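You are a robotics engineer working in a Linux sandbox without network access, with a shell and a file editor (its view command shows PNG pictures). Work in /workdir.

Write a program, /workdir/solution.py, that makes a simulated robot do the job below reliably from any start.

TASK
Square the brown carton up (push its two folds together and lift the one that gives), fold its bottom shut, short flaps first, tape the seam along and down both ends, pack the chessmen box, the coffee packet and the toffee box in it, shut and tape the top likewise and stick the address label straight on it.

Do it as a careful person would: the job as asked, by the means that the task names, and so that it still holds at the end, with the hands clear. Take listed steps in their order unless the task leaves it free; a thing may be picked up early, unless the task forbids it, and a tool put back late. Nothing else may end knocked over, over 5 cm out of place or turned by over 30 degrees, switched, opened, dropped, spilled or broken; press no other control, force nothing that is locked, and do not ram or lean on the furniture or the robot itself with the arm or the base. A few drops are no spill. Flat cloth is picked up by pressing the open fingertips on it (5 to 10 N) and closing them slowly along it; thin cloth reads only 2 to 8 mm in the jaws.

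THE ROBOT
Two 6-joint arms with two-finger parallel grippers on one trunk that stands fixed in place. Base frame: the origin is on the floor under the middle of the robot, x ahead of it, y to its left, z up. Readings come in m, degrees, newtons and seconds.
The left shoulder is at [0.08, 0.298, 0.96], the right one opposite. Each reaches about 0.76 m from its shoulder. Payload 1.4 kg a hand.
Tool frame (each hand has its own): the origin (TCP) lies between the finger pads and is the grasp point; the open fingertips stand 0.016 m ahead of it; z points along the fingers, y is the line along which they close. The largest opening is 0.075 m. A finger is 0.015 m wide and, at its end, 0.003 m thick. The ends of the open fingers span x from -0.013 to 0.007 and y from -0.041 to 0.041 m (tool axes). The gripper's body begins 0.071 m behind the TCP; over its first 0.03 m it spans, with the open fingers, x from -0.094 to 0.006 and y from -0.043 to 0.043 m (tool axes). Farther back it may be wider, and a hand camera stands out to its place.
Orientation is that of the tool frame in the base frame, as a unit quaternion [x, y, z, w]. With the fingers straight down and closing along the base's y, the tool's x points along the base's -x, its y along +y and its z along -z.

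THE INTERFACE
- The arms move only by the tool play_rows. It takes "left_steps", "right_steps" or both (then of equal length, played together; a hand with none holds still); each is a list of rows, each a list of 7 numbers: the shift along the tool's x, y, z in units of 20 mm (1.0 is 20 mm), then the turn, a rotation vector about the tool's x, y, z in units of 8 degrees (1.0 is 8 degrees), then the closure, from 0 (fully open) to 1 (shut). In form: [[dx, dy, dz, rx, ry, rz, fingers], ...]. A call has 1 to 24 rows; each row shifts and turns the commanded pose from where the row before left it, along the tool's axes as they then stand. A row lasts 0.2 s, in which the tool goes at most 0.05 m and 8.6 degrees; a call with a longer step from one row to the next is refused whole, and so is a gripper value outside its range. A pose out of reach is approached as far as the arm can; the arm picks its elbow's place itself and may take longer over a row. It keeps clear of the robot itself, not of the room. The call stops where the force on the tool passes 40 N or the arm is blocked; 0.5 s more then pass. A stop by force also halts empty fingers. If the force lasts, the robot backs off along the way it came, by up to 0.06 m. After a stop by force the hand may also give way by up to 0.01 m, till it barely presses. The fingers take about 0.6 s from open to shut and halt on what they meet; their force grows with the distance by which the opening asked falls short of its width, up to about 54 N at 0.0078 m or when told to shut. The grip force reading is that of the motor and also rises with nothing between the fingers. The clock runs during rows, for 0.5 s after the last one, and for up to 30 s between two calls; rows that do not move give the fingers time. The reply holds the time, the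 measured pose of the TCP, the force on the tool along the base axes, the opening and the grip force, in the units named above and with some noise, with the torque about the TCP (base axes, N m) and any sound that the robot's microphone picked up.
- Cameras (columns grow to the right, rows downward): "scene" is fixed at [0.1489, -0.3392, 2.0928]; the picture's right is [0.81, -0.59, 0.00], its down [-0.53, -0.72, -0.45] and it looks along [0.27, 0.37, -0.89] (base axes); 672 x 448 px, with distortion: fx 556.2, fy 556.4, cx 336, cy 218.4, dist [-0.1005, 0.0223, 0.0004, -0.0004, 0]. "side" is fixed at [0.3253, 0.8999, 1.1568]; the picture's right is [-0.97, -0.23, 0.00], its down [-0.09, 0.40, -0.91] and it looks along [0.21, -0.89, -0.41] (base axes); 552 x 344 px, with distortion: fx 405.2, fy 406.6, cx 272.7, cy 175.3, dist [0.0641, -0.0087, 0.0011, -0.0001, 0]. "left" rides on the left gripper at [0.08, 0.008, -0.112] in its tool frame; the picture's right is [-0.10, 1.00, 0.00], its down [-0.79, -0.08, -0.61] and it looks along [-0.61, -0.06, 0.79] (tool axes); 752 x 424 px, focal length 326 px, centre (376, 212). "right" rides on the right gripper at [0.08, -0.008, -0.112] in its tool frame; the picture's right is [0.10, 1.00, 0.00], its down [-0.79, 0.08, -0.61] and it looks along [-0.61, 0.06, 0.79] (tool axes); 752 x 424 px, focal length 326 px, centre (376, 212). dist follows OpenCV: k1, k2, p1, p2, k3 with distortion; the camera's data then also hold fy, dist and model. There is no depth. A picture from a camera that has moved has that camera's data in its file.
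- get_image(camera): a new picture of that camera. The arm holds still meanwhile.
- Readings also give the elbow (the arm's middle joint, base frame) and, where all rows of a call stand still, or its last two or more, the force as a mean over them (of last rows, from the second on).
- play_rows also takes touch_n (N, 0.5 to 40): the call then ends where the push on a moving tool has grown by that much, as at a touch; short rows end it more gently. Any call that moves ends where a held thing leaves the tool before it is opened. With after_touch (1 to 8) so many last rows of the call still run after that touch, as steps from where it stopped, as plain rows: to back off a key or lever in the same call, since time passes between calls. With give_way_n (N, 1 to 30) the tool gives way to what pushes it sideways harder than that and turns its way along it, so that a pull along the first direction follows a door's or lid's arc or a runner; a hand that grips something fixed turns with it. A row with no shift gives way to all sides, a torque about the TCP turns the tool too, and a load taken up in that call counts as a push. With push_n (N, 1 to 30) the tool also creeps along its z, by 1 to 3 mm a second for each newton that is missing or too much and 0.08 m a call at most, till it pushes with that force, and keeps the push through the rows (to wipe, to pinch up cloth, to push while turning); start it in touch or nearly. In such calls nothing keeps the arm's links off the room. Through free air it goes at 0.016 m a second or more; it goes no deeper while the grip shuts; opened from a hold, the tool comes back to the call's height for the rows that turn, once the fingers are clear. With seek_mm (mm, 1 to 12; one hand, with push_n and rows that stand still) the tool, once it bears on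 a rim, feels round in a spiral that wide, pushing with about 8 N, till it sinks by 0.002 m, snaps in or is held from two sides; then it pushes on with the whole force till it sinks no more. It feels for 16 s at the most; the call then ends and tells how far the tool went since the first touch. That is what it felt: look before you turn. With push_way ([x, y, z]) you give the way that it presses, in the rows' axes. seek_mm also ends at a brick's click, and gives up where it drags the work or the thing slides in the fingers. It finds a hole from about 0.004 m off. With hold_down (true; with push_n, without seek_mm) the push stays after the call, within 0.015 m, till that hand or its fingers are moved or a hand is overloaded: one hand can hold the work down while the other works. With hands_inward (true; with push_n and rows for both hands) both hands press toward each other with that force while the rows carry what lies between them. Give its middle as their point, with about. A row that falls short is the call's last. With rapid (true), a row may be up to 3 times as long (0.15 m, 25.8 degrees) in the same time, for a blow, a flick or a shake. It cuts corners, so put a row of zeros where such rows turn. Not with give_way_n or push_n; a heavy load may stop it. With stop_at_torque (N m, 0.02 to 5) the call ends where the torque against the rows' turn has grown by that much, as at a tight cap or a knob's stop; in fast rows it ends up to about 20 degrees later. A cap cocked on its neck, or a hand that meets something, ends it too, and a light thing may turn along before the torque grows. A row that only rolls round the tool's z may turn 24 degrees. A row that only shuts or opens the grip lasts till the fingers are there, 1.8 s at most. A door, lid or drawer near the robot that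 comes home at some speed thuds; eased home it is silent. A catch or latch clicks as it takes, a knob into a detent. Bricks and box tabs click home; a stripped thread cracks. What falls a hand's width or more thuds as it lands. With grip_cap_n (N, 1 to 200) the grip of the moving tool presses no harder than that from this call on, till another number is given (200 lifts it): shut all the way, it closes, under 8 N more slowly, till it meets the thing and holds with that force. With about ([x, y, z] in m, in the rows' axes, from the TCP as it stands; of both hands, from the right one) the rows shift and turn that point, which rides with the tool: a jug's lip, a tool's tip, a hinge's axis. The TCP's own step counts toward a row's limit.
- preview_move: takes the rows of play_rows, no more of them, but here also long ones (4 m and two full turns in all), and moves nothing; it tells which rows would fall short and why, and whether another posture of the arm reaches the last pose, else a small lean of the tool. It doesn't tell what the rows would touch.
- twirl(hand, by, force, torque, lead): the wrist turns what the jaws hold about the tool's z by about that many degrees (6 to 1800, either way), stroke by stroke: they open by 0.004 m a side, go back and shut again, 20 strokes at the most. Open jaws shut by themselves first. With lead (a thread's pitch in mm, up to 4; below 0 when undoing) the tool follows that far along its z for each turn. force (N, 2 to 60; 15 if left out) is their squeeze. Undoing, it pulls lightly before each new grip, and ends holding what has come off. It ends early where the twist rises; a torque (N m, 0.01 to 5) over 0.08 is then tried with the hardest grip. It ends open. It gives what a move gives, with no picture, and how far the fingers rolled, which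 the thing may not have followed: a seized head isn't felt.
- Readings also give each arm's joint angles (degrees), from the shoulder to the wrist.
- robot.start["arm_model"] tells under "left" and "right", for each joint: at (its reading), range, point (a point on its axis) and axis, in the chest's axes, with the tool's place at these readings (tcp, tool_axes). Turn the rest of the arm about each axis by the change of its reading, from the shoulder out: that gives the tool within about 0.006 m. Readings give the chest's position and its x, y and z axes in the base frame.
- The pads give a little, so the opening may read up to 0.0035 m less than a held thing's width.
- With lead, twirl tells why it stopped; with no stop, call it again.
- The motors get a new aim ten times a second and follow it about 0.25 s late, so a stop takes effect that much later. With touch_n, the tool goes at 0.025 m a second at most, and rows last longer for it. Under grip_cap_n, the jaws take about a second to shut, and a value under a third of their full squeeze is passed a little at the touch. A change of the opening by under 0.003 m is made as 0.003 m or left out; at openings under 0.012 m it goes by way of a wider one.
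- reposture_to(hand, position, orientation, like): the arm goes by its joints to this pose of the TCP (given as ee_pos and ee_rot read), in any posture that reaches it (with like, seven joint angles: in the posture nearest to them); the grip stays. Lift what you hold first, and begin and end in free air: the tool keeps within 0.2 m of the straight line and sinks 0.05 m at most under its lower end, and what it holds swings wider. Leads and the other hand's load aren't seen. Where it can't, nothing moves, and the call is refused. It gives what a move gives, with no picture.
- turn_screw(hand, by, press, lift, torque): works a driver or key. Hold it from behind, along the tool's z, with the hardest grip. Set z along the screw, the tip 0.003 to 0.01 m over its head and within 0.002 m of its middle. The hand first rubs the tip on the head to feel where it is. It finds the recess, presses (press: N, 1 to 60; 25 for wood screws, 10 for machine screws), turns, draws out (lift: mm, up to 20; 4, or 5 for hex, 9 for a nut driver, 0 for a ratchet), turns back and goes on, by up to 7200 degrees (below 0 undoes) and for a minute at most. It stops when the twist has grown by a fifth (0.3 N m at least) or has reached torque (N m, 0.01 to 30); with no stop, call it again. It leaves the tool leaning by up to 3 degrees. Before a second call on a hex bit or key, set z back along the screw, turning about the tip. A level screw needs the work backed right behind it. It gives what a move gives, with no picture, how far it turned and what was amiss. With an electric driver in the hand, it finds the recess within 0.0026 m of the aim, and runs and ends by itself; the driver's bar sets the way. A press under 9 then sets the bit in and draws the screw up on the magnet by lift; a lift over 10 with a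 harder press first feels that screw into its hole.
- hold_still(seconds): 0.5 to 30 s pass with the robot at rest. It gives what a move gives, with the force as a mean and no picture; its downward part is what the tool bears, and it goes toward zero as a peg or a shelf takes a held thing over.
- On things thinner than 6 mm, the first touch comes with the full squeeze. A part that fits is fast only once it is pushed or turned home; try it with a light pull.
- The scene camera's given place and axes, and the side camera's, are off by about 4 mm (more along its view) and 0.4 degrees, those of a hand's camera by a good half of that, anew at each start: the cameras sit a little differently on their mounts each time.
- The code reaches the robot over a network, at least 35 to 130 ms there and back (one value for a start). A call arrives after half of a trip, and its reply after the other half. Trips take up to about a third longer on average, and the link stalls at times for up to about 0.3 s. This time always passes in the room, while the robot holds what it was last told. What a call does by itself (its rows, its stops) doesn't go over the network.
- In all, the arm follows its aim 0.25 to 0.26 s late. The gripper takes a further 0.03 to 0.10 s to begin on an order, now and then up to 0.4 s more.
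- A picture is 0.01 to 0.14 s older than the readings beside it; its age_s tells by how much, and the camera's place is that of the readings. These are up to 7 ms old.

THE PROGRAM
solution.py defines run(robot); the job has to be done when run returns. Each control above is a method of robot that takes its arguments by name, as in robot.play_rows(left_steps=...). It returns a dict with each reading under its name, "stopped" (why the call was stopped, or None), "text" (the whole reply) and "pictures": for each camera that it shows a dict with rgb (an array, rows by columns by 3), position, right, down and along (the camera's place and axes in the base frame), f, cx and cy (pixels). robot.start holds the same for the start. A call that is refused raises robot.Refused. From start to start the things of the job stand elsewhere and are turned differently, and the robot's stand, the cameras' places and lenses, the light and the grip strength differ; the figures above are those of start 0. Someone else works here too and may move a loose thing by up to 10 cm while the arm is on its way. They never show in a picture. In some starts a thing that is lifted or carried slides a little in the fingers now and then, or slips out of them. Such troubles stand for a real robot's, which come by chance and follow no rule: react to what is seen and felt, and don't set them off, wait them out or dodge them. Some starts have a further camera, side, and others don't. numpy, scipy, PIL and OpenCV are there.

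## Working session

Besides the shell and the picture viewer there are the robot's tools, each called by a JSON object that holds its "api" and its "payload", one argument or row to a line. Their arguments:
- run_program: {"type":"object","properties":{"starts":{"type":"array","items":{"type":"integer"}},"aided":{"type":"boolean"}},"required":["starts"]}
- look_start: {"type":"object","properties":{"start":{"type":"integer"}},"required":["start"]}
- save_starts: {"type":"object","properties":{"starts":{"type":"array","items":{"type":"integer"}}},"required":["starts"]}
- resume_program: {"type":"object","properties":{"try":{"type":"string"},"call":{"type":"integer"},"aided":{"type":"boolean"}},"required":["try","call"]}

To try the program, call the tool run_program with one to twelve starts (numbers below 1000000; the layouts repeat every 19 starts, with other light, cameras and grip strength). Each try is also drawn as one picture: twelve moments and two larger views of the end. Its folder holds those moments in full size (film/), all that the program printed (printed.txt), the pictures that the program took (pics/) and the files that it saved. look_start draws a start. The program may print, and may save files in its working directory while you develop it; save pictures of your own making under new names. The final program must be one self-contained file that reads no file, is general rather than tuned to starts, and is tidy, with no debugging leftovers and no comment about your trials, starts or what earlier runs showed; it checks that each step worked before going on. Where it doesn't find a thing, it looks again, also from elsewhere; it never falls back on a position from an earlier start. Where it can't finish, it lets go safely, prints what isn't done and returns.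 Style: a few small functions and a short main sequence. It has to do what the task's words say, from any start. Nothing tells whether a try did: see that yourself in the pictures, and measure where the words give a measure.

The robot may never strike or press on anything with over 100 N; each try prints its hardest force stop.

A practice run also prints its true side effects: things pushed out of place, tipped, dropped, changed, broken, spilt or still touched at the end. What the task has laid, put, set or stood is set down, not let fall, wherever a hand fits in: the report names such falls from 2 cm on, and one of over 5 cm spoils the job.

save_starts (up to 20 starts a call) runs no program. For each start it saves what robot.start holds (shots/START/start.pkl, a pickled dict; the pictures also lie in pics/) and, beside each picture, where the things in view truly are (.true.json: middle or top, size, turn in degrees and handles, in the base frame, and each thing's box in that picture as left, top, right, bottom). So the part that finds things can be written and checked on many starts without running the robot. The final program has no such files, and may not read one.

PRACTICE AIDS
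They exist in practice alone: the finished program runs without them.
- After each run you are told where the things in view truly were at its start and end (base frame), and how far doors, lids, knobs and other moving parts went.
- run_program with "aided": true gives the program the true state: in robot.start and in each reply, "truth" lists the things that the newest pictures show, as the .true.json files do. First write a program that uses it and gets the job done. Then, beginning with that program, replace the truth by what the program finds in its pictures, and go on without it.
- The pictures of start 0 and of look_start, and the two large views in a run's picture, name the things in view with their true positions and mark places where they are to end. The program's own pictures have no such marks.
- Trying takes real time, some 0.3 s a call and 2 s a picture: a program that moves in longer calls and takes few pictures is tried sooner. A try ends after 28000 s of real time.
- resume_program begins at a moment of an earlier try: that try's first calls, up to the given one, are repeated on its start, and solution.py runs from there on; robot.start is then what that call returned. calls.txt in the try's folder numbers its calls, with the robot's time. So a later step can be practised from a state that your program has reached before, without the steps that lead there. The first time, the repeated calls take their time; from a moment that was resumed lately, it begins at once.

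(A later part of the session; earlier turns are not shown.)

```bash
cd /workdir && ls && ls tries 2>/dev/null | tail -15; wc -l src/*.py; cat tools/brief.sh
```

```text
__pycache__
exp
old
pics
runs
shots
solution.py
src
start0
tools
v
   298 src/10_motion.py
   200 src/15_room.py
   170 src/20_vision.py
    72 src/22_carton.py
    32 src/25_gun.py
   184 src/27_look.py
   100 src/30_hand.py
   122 src/35_square.py
   132 src/40_handle.py
   126 src/45_fold.py
   122 src/50_tape.py
   122 src/55_goods.py
   137 src/60_label.py
    56 src/70_places.py
    75 src/80_main.py
   154 src/90_debug.py
  2102 total
#!/bin/bash
# brief.sh RUNPREFIX [context lines] : steps and troubles only
for d in /workdir/runs/$1*; do echo "#### $(basename $d)"; grep -v "roller #" $d/printed.txt | sed 's/  */ /g; s/ (the readings are.*//; s/the force on the tool passed its limit/force/; s/ z=[-0-9.]*//; s/un=\[0 0 0 0\] //; s/un=\[90 90 90 90\] //' | grep -B${2:-0} -E "^Trouble|^ at |^Not done|Error|label off|hangs|^flat|^place" --no-group-separator | cut -c1-170 | uniq -c | sed 's/^ *1 //' | head -${3:-40}; grep "^==" $d/printed.txt | tail -1; done
```

```bash
cd /workdir && cat src/10_motion.py src/15_room.py
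```

```text
import re
from functools import lru_cache, partial
from itertools import combinations, islice, product

import cv2
import numpy as np
from scipy.ndimage import maximum_filter1d
from scipy.spatial.distance import cdist
from scipy.spatial.transform import Rotation as Rot

HANDS = ("left", "right")
X, Y, Z = np.eye(3)


class Trouble(Exception):
    """A step didn't work."""


def require(condition, otherwise):
    if not condition:
        raise Trouble(otherwise)
    return condition


def unit(v):
    v = np.asarray(v, float)
    return v / np.linalg.norm(v)


def pose(p=(0, 0, 0), R=np.eye(3)):
    T = np.eye(4)
    T[:3, :3], T[:3, 3] = R, p
    return T


def turn(axis, degrees):
    return Rot.from_rotvec(unit(axis) * np.radians(degrees)).as_matrix()


def nudge(x):
    """A pose from a shift and a rotation vector in degrees."""
    return pose(x[:3], Rot.from_rotvec(np.radians(x[3:6])).as_matrix())


def aim(z, x):
    """The tool's axes with the fingers along z and the camera's side toward x."""
    z = unit(z)
    y = unit(np.cross(z, x))
    return np.column_stack([np.cross(y, z), y, z])


def at(T, p):
    return np.asarray(p, float) @ T[:3, :3].T + T[:3, 3]


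inv = np.linalg.inv
DOWN = aim(-Z, -X)


def apart(A, B):
    """The distance and the angle (degrees) between two poses."""
    return np.linalg.norm(A[:3, 3] - B[:3, 3]), np.degrees(Rot.from_matrix(A[:3, :3].T @ B[:3, :3]).magnitude())


def blend(A, B, s):
    w = Rot.from_matrix(A[:3, :3].T @ B[:3, :3]).as_rotvec()
    return pose(A[:3, 3] + s * (B[:3, 3] - A[:3, 3]), A[:3, :3] @ Rot.from_rotvec(s * w).as_matrix())


class Arm:
    """Closed-form kinematics of one arm. Joint angles are in degrees; the true ones differ from the readings, and the arm sits a little off its place."""

    STIFFNESS = np.radians([230, 230, 230, 12, 12, 12])
    WEIGHTS, SAG = np.array([0, 12.8, 8.8, 4.4, 0, 8.8]), np.array([0, 0.047, 0.055, 0.25, 0.25, 0])

    def __init__(self, model, chest):
        base, shoulder, _, elbow, wrist, bend, roll = np.array(model["point"]) + chest
        q, tool = np.radians(model["at"]), pose(model["tcp"] + np.array(chest), np.array(model["tool_axes"]).T)
        self.range = np.delete(model["range"], 2, axis=0)
        self.base, self.side = np.r_[base[:2], shoulder[2]], np.sign(model["axis"][0][2])
        self.inset, self.upper, self.fore = (np.linalg.norm(d) for d in (shoulder - self.base, elbow - shoulder, wrist - elbow))
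        self.crook = q[1] + q[3] - np.arccos((wrist - elbow)[2] / self.fore)
        link = unit(np.cross(model["axis"][4], model["axis"][5]))
        link *= (bend - wrist) @ link
        self.link, self.centre = np.linalg.norm(link), at(inv(tool), wrist + link)
        self.adjust(np.zeros(6), np.zeros(6))

    def adjust(self, offset, seat):
        self.offset, self.seat = offset, pose(self.base) @ nudge(seat) @ spun(Y, -0.7) @ pose(-self.base)
        self.unseat = inv(self.seat)

    def chain(self, q):
        """The tool's pose, and a point on each joint's axis with that axis."""
        a = np.radians(q)
        out = np.array([np.cos(a[0]), self.side * np.sin(a[0]), 0])
        across = np.array([-out[1], out[0], 0])
        upper, fore, link, bend = (np.sin(t) * out + np.cos(t) * Z for t in (a[1], a[1] + a[2] - self.crook, a[1:4].sum(), a[1:4].sum() + np.pi / 2))
        base, shoulder, elbow, wrist, centre = self.base + np.cumsum([0 * Z, self.inset * out, self.upper * upper, self.fore * fore, self.link * link], axis=0)
        z = np.sin(a[4]) * link + self.side * np.cos(a[4]) * across
        y = np.sin(a[4]) * across - self.side * np.cos(a[4]) * link
        c, s = np.cos(a[5]), self.side * np.sin(a[5])
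        R = np.column_stack([c * bend + s * y, c * y - s * bend, z])
        axes = np.array([self.side * Z, across, across, across, self.side * bend, self.side * z])
        return self.seat @ pose(centre - R @ self.centre, R), at(self.seat, [base, shoulder, elbow, wrist, centre, centre]), axes @ self.seat[:3, :3].T

    def solve(self, T):
        """Joint angles for a tool pose, and how many degrees they keep from their limits (below 0: out of reach)."""
        T = self.unseat @ T
        reach = at(T, self.centre) - self.base
        yaw = np.arctan2(reach[1], reach[0])
        out, across = np.array([[np.cos(yaw), np.sin(yaw), 0], [-np.sin(yaw), np.cos(yaw), 0]])
        z = T[:3, 2]
        pitch = np.pi - np.arctan2(z @ out, -z[2])
        bend = np.cos(pitch) * out - np.sin(pitch) * Z
        r, h = reach @ out - self.inset - self.link * np.sin(pitch), reach[2] - self.link * np.cos(pitch)
        cosine = (r * r + h * h - self.upper ** 2 - self.fore ** 2) / (2 * self.upper * self.fore)
        elbow = np.arccos(np.clip(cosine, -1, 1))
        shoulder = np.arctan2(r, h) - np.arctan2(self.fore * np.sin(elbow), self.upper + self.fore * np.cos(elbow))
        roll = self.side * np.arctan2(-T[:3, 1] @ bend, T[:3, 0] @ bend)
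        q = np.degrees([self.side * yaw, shoulder, elbow + self.crook, pitch - shoulder - elbow - self.crook, np.arccos(np.clip(self.side * z @ across, -1, 1)), roll])
        read = q - self.offset
        return q, min((read - self.range[:, 0]).min(), (self.range[:, 1] - read).min(), (0.985 - cosine) * 150)

    def droop(self, q):
        """How far each joint gives, unread, under the weight of the links beyond it."""
        T, points, axes = self.chain(q)
        levers = np.vstack([(points[:-1] + points[1:]) / 2, at(T, (-0.035, 0, -0.11))]) - points[:, None]
        torque = np.triu(levers[..., 0] * axes[:, 1:2] - levers[..., 1] * axes[:, :1]) @ self.WEIGHTS
        return self.SAG * torque + 0.1 * np.tanh(torque / 0.15)

    def sense(self, T):
        """The true joint angles at which the robot reads this pose."""
        q = self.solve(self.seat @ T)[0] + self.offset
        return q + self.droop(q)

    def jacobian(self, q):
        T, points, axes = self.chain(q)
        return np.vstack([np.cross(axes, T[:3, 3] - points).T, axes.T])

    def order(self, T, wrench):
        """The pose to command so that the soft arm is truly at T while it exerts this force and torque."""
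        q, margin = self.solve(T)
        if margin < -3:
            raise Trouble("a pose is out of reach")
        q = q - self.offset - self.droop(q) + wrench @ self.jacobian(q) / self.STIFFNESS
        return self.unseat @ self.chain(np.clip(q, self.range[:, 0] + [1, 1, 18, 1, 1, 1], self.range[:, 1] - 1))[0]


class Step:
    """A pose of the tool with the force that a point of the tool exerts there."""

    def __init__(self, T, force=(0, 0, 0), point=(0, 0, 0.016)):
        self.T, self.wrench = T, np.r_[force, np.cross(T[:3, :3] @ point, force)]

    def toward(self, other, s):
        step = Step(blend(self.T, other.T, s))
        step.wrench = self.wrench + s * (other.wrench - self.wrench)
        return step


def camera_pose(picture):
    return pose(picture["position"], Rot.from_matrix(np.column_stack([picture[k] for k in ("right", "down", "along")])).as_matrix())


def short_steps(lines):
    """The hands' poses after the first ones, with others between them where a step is too long for a row."""
    for last, line in zip(lines, lines[1:]):
        n = 1 + int(max(max(np.array(apart(last[h], line[h])) / (0.048, 8.4)) for h in line))
        yield from ({h: blend(last[h], line[h], (k + 1) / n) for h in line} for k in range(n))


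def row(A, B, closure):
    D = inv(A) @ B
    return np.r_[D[:3, 3] / 0.02, Rot.from_matrix(D[:3, :3]).as_rotvec(degrees=True) / 8, closure].tolist()


class Body:
    """Moves both hands through true poses and keeps the latest readings."""

    def __init__(self, robot):
        self.robot, self.now, self.heard, self.clamped, self.astray = robot, robot.start, "", {}, set()
        self.arm = {h: Arm(self.now["arm_model"][h], self.now["chest position"]) for h in HANDS}
        self.told = {h: self.read(h) for h in HANDS}
        self.goal = {h: Step(self.tool(h)) for h in HANDS}
        self.closure = {h: 0.0 for h in HANDS}
        self.load = {h: (0, np.zeros(3)) for h in HANDS}
        self.lens = {h: inv(self.told[h]) @ camera_pose(self.now["pictures"][h]) for h in HANDS}
        self.mount = {camera: np.zeros(6) for camera in self.now["pictures"]}

    def read(self, hand):
        return pose(self.now[hand + "_ee_pos"], Rot.from_quat(self.now[hand + "_ee_rot"]).as_matrix())

    def joints(self, hand):
        return self.arm[hand].sense(self.read(hand))

    def tool(self, hand):
        return self.arm[hand].chain(self.joints(hand))[0]

    def opening(self, hand):
        return self.now[hand + "_opening"]

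    def picture(self, camera):
        return self.robot.get_image(camera=camera)["pictures"][camera]

    def order(self, hand, step):
        weight, centre = self.load[hand]
        return self.arm[hand].order(step.T, step.wrench + Step(step.T, weight * Z, centre).wrench)

    def play(self, tracks, **options):
        """Play the steps, one a row where they are short enough. Losing touch with what isn't clamped doesn't end them."""
        lines = [{h: self.order(h, step) for h, step in zip(tracks, steps)} for steps in zip(*tracks.values())]
        while lines:
            lines = list(short_steps([self.told, *lines]))
            rows = {h + "_steps": [row(a[h], b[h], self.closure[h]) for a, b in zip([self.told, *lines], lines[:24])] for h in tracks}
            self.now = self.robot.play_rows(**rows, **options)
            self.heard += str(self.now.get("heard", ""))
            why = self.now["stopped"] or next((f"{k}: {v}" for k, v in self.now.items() if "out of reach" in k), None)
            self.told.update(lines[:24][-1])
            if why:
                self.told, self.astray = {h: self.read(h) for h in HANDS}, set(HANDS)
                if "left the tool" not in why or any(self.opening(h) < width / 2 for h, width in self.clamped.items()):
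                    self.goal = {h: Step(self.tool(h)) for h in HANDS}
                    raise Trouble(why)
                print("   went on after:", why[:70])  # dbg
            lines = lines[int(re.search(r"row (\d+)|$", why)[1] or 1) if why else 24:]
        self.goal.update({h: track[-1] for h, track in tracks.items()})

    def move(self, speed=0.15, spin=35, rest=0, **ways):
        """Each named hand goes straight through its poses or steps; the hands keep time with each other."""
        ways = {h: [self.goal[h]] + [s if isinstance(s, Step) else Step(s) for s in (w if isinstance(w, list) else [w])] for h, w in ways.items()}
        tracks = {h: [] for h in ways}
        for i in range(1, max(map(len, ways.values()))):
            legs = {h: (w[min(i - 1, len(w) - 1)], w[min(i, len(w) - 1)]) for h, w in ways.items()}
            seconds = max(max(np.array(apart(a.T, b.T)) / (speed, spin)) + np.linalg.norm(a.wrench[:3] - b.wrench[:3]) / 20 for a, b in legs.values())
            n = max(1, int(np.ceil(seconds / 0.2 - 1e-6)))
            for h, (a, b) in legs.items():
                tracks[h] += [a.toward(b, (k + 1) / n) for k in range(n)]
        self.play({h: t + t[-1:] * rest for h, t in tracks.items()})

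    def pair(self, steps, **pace):
        """Both hands go through steps that are given side by side."""
        self.move(**dict(zip(HANDS, map(list, zip(*steps)))), **pace)

    def swing(self, hand, way, speed=0.2, spin=38, rest=0):
        """Go through these joint angles on straight lines of the joints."""
        arm, track = self.arm[hand], []
        for q0, q1 in zip(way, way[1:]):
            poses = [arm.chain(q)[0] for q in np.linspace(q0, q1, 11)]
            n = int(np.ceil(50 * max(max(d / speed, a / spin) for d, a in map(apart, poses, poses[1:])))) or 1
            track += [Step(arm.chain(q)[0]) for q in np.linspace(q0, q1, n + 1)[1:]]
        if hand in self.astray:
            self.play({hand: track[:2]})
            self.realign(hand)
            track = track[2:] or track[-1:]
        self.play({hand: track + track[-1:] * rest})

    def realign(self, hand):
        """A stop leaves the commanded pose uncertain; in free air it can be set anew."""
        T = self.told[hand]
        self.astray.discard(hand)
        self.now = self.robot.reposture_to(hand=hand, position=T[:3, 3].tolist(), orientation=Rot.from_matrix(T[:3, :3]).as_quat().tolist(), like=list(self.now[hand + "_joint angles"]))

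    def wait(self, seconds):
        self.now = self.robot.hold_still(seconds=seconds)

    def grip(self, hand, closure, rows=1, **options):
        self.closure[hand] = closure
        self.clamped.pop(hand, None)
        self.play({hand: [self.goal[hand]] * rows}, **options)


TIP = 0.016


def tip(p, R, point=(0, 0, TIP)):
    """The tool pose that puts this point of the tool at p."""
    return pose(np.asarray(p) - R @ point, R)


def up(T, height):
    return pose(height * Z) @ T


def back(T, distance):
    return T @ pose(-distance * Z)


def heading(T):
    return np.degrees(np.arctan2(T[1, 0], T[0, 0]))


def spun(axis, degrees):
    return pose(R=turn(axis, degrees))


def leaning(azimuth, lean, tilt=0):
    """Tool axes with the fingers pointing down and toward an azimuth, the camera behind and below them."""
    return turn(Z, azimuth) @ turn(Y, -lean) @ turn(X, tilt) @ DOWN


def hand_balls():
    """Balls (x, y, z, radius, finger's side) that fill the gripper, in its tool frame."""
    balls = [(x, y, -0.084, 0.015, 0) for x in np.linspace(-0.082, -0.006, 5) for y in np.linspace(-0.031, 0.031, 4)]
    balls += [(-0.044, 0, z, 0.03, 0) for z in (-0.115, -0.14, -0.166)]
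    balls += [(x, 0, -0.126, 0.007, 0) for x in (0, 0.02, 0.04, 0.06)] + [(0.09, 0, -0.126, 0.021, 0)]
    for depth in (0.002, 0.012, 0.024, 0.036, 0.048, 0.06, 0.074):
        r, back = 0.0015 + 0.12 * depth, -0.001 - 0.7 * depth - 5.5 * depth ** 2
        balls += [(x, side * r, TIP - depth, r, side) for side in (-1, 1) for x in np.linspace(0.007 - r, back, 2 + int(depth / 0.015))]
    return np.array(balls)


HAND = hand_balls()


CUBE = np.array([[i, j, k] for i in (0, 1) for j in (0, 1) for k in (0, 1)])
EDGES = np.array([(a, a | bit) for a in range(8) for bit in (1, 2, 4) if not a & bit])


def block(x, y, z):
    """The corners of a box with these spans."""
    return np.where(CUBE, [x[1], y[1], z[1]], [x[0], y[0], z[0]]).astype(float)


TRUNK = np.array([block((-0.12, 0.16), (-0.47, 0.47), (0.79, 0.877)), block((-0.08, 0), (-0.04, 0.04), (0.87, 2))]
                 + [block((0.02, 0.12), (y - 0.045, y + 0.045), (0.87, 1)) for y in (-0.3, 0.3)])


def balls(arm, q, gap):
    """Centres and radii of balls that fill the hand, wrist and forearm."""
    T, points, axes = arm.chain(q)
    elbow, wrist, centre = points[2:5]
    behind = -arm.side * axes[4]
    links = [centre + 0.07 * behind, (centre + wrist) / 2 + 0.055 * behind, *np.linspace(wrist, elbow, 7)]
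    return np.vstack([at(T, HAND[:, :3] + np.outer(HAND[:, 4], gap / 2 * Y)), links]), np.r_[HAND[:, 3], [0.037] * len(links)]


def hulls(arm, q, gap):
    """Convex shapes that hold the fingers, the hand and the links."""
    centres, radii = balls(arm, q, gap)
    T, points, _ = arm.chain(q)
    cubes = np.r_[centres, points[1:2]][:, None] + np.r_[radii + 0.005, 0.045][:, None, None] * (2 * CUBE - 1) @ T[:3, :3].T
    hand, links = cubes[:len(HAND)], cubes[len(HAND):]
    return [part.reshape(-1, 3) for part in (hand[HAND[:, 4] < 0], hand[HAND[:, 4] > 0], hand[:23], hand[23:28], np.r_[hand[22:23], links[:3]], links[2:-1], links[-2:])]


def distances(points, boxes):
    """How far each point lies outside each box."""
    sides = boxes[:, [4, 2, 1]] - boxes[:, :1]
    size = np.linalg.norm(sides, axis=2)
    axes = sides / size[..., None]
    d = np.abs((points @ axes.reshape(-1, 3).T).reshape(len(points), -1, 3) - np.einsum("bij,bj->bi", axes, boxes.mean(1))) - size / 2
    return np.linalg.norm(np.maximum(d, 0), axis=2) + np.minimum(d.max(2), 0)


LATTICE = np.prod(1 - np.abs(np.array(list(product(np.linspace(0, 1, 5), repeat=3)))[:, None] - CUBE), axis=2)


def between(thing, boxes):
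    """The distance between a thing and some boxes."""
    return min(distances((LATTICE @ a).reshape(-1, 3), b).min() for a, b in ((thing.solid(), boxes), (boxes, thing.solid())))


class Thing:
    """Boxes in a frame of their own; the first so many of them show in its colour."""

    def __init__(self, T, parts, colour=None, coloured=None):
        self.pose, self.parts, self.colour, self.coloured = T, np.reshape(parts, (-1, 8, 3)), colour, coloured
        self.size = np.ptp(self.parts[0], axis=0)

    def boxes(self):
        return at(self.pose, self.parts)

    solid = boxes

    def moved(self, T):
        return Thing(T, self.parts, self.colour, self.coloured)

    def varied(self, x):
        return self.moved(self.pose @ nudge(x))

    def spread(self):
        """How far the thing may be from its known pose when it slides and turns on the table."""
        across = np.abs(self.pose[2, :3]).round()
        return np.r_[0.00001 + 0.015 * (1 - across), 0.001 + 8 * across]


class Room:
    """What stands around the robot, the places planned for the work, and ways that keep clear."""

    def __init__(self, body):
        self.body, self.packed, self.lost, self.sealed = body, [], set(), False
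        self.things, self.places, self.held, self.homes, self.seen = {}, {}, {}, {}, {}

    def besides(self, **things):
        """This room with some things added or replaced, for planning."""
        room = Room(self.body)
        room.things = {**self.things, **things}
        return room

    def spare(self, thing, skip=(), overhang=0.0):
        """The room that a thing would have on the table."""
        points = thing.solid().reshape(-1, 3)
        low, high = self.things["table"].parts[0, [0, 7], :2]
        others = np.concatenate([t.solid() for name, t in self.things.items() if name not in (*skip, "table")])
        return min(between(thing, others), np.minimum(points[:, :2] - low, high - points[:, :2]).min() + overhang)

    def shape(self, hand, q, gap=None):
        arm = self.body.arm[hand]
        centres, radii = balls(arm, q, self.body.opening(hand) if gap is None else gap)
        if hand in self.held:
            name, grip = self.held[hand]
            centres = np.vstack([centres, *at(arm.chain(q)[0] @ inv(grip), LATTICE[::4] @ self.things[name].parts)])
        return centres, np.pad(radii, (0, len(centres) - len(radii)))

    def gauge(self, hand, skip=(), gap=None):
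        """A function that tells the room left around this arm at given joint angles."""
        skip = (*skip, *(name for name, _ in self.held.values()))
        boxes = np.concatenate([thing.boxes() for name, thing in self.things.items() if name not in skip])
        other = HANDS[hand == "left"]
        theirs, sizes = self.shape(other, self.body.arm[other].solve(REST[other])[0] if "resting" in skip else self.body.joints(other))

        def clearance(q):
            centres, radii = self.shape(hand, q, gap)
            if "fingers" in skip:
                radii[:len(HAND)][HAND[:, 2] > -0.04] = -1
            upper = np.linspace(*self.body.arm[hand].chain(q)[1][1:3], 7)
            own = min((distances(centres, TRUNK).min(1) - radii).min(), (cdist(centres[:28], upper).min(1) - radii[:28]).min() - 0.042)
            if own < 0.04:
                read, fat = balls(self.body.arm[hand], q - self.body.arm[hand].offset, gap or 0)
                own = min(own, (distances(at(self.body.arm[hand].unseat, read), TRUNK).min(1) - fat).min() - 0.009)
            near = min((distances(centres, boxes).min(1) - radii).min(), 4 * own)
            return near if other in skip else min(near, (cdist(centres, theirs) - radii[:, None] - sizes).min() - 0.025 * ("resting" in skip))
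        return clearance

    def choose(self, options, skip, gap, fits=None, least=0.15):
        """Of options (poses by hand, handicap, result), the result of the one that the arms take most easily, or None.

        An option's ease runs from 0 to 1; fits(result) may lower it."""
        gauge = lru_cache(partial(self.gauge, skip=skip if "resting" in skip else (*skip, *HANDS), gap=gap))
        best, chosen = -np.inf, None
        for ways, handicap, result in sorted(options, key=lambda option: option[1]):
            ease, needed, postures = 1, max(least, best + handicap), []
            for hand, T in ((h, T) for h, poses in ways.items() for T in poses if ease > needed):
                q, margin = self.body.arm[hand].solve(T)
                ease = min(ease, margin / 15, (80 - abs(q[4] - 90)) / 15)
                postures.append((hand, q))
            for hand, q in postures:
                ease = min(ease, gauge(hand)(q) / 0.015) if ease > needed else ease
            ease = min(ease, fits(result)) if fits and ease > needed else ease
            if ease > needed:
                best, chosen = ease - handicap, result
                self.ease = (round(float(ease), 2), round(float(handicap), 2))  # dbg
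        return chosen

    def travel(self, hand, T, keep=0.025, skip=(), **pace):
        """Take the hand to a pose through free air."""
        arm = self.body.arm[hand]
        clearance = self.gauge(hand, skip, max(self.body.opening(hand), 0.075 * (1 - self.body.closure[hand])))
        for margin in (keep, keep / 2, keep / 5):
            way = find_way(arm, clearance, self.body.goal[hand].T, T, margin)
            if way:
                return self.body.swing(hand, way, **pace)
            print("   travel", hand, "lacks", margin)  # dbg
        raise Trouble(f"there is no free way for the {hand} hand")


LEVERS = np.radians([0.4, 0.4, 0.35, 0.25, 0.2, 0.12])


def find_way(arm, clearance, start, goal, keep):
    """Joint angles between which straight moves keep clear, found by growing a tree from either end."""
    rng = np.random.default_rng(0)
    ends = np.array([arm.solve(start)[0], arm.solve(goal)[0]])
    tight = np.array([clearance(q) for q in ends]) - 0.003

    def free(a, b):
        qs = rng.permutation(np.linspace(a, b, 2 + int(np.abs(a - b) @ LEVERS / 0.015)))
        return all(clearance(q) >= min(keep, *(tight + 0.12 * np.abs(ends - q) @ LEVERS)) for q in qs)

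    if free(*ends):
        return list(ends)
    trees = [[[q]] for q in ends]
    for n in range(600):
        tree, other = trees[n % 2], trees[1 - n % 2]
        branch = tree[-1] if n < 8 else tree[rng.integers(len(tree))]
        spread = rng.normal(0, rng.uniform(0.2, 1), 6) * (n >= 8)
        q, margin = arm.solve(pose(0.04 * Z + 0.08 * spread[:3]) @ arm.chain(branch[-1])[0] @ nudge(spread * [0, 0, 0, 20, 20, 20]))
        if margin > 3 and free(branch[-1], q):
            tree.append(branch + [q])
            nearest = min(other, key=lambda b: np.abs(b[-1] - q) @ LEVERS)
            for mate in (nearest, other[-1]):
                if free(q, mate[-1]):
                    way = (tree[-1] + mate[::-1])[::1 - n % 2 * 2]
                    for k in range(len(way) - 2, 0, -1):
                        if free(way[k - 1], way[k + 1]):
                            del way[k]
                    return way
    return None
```

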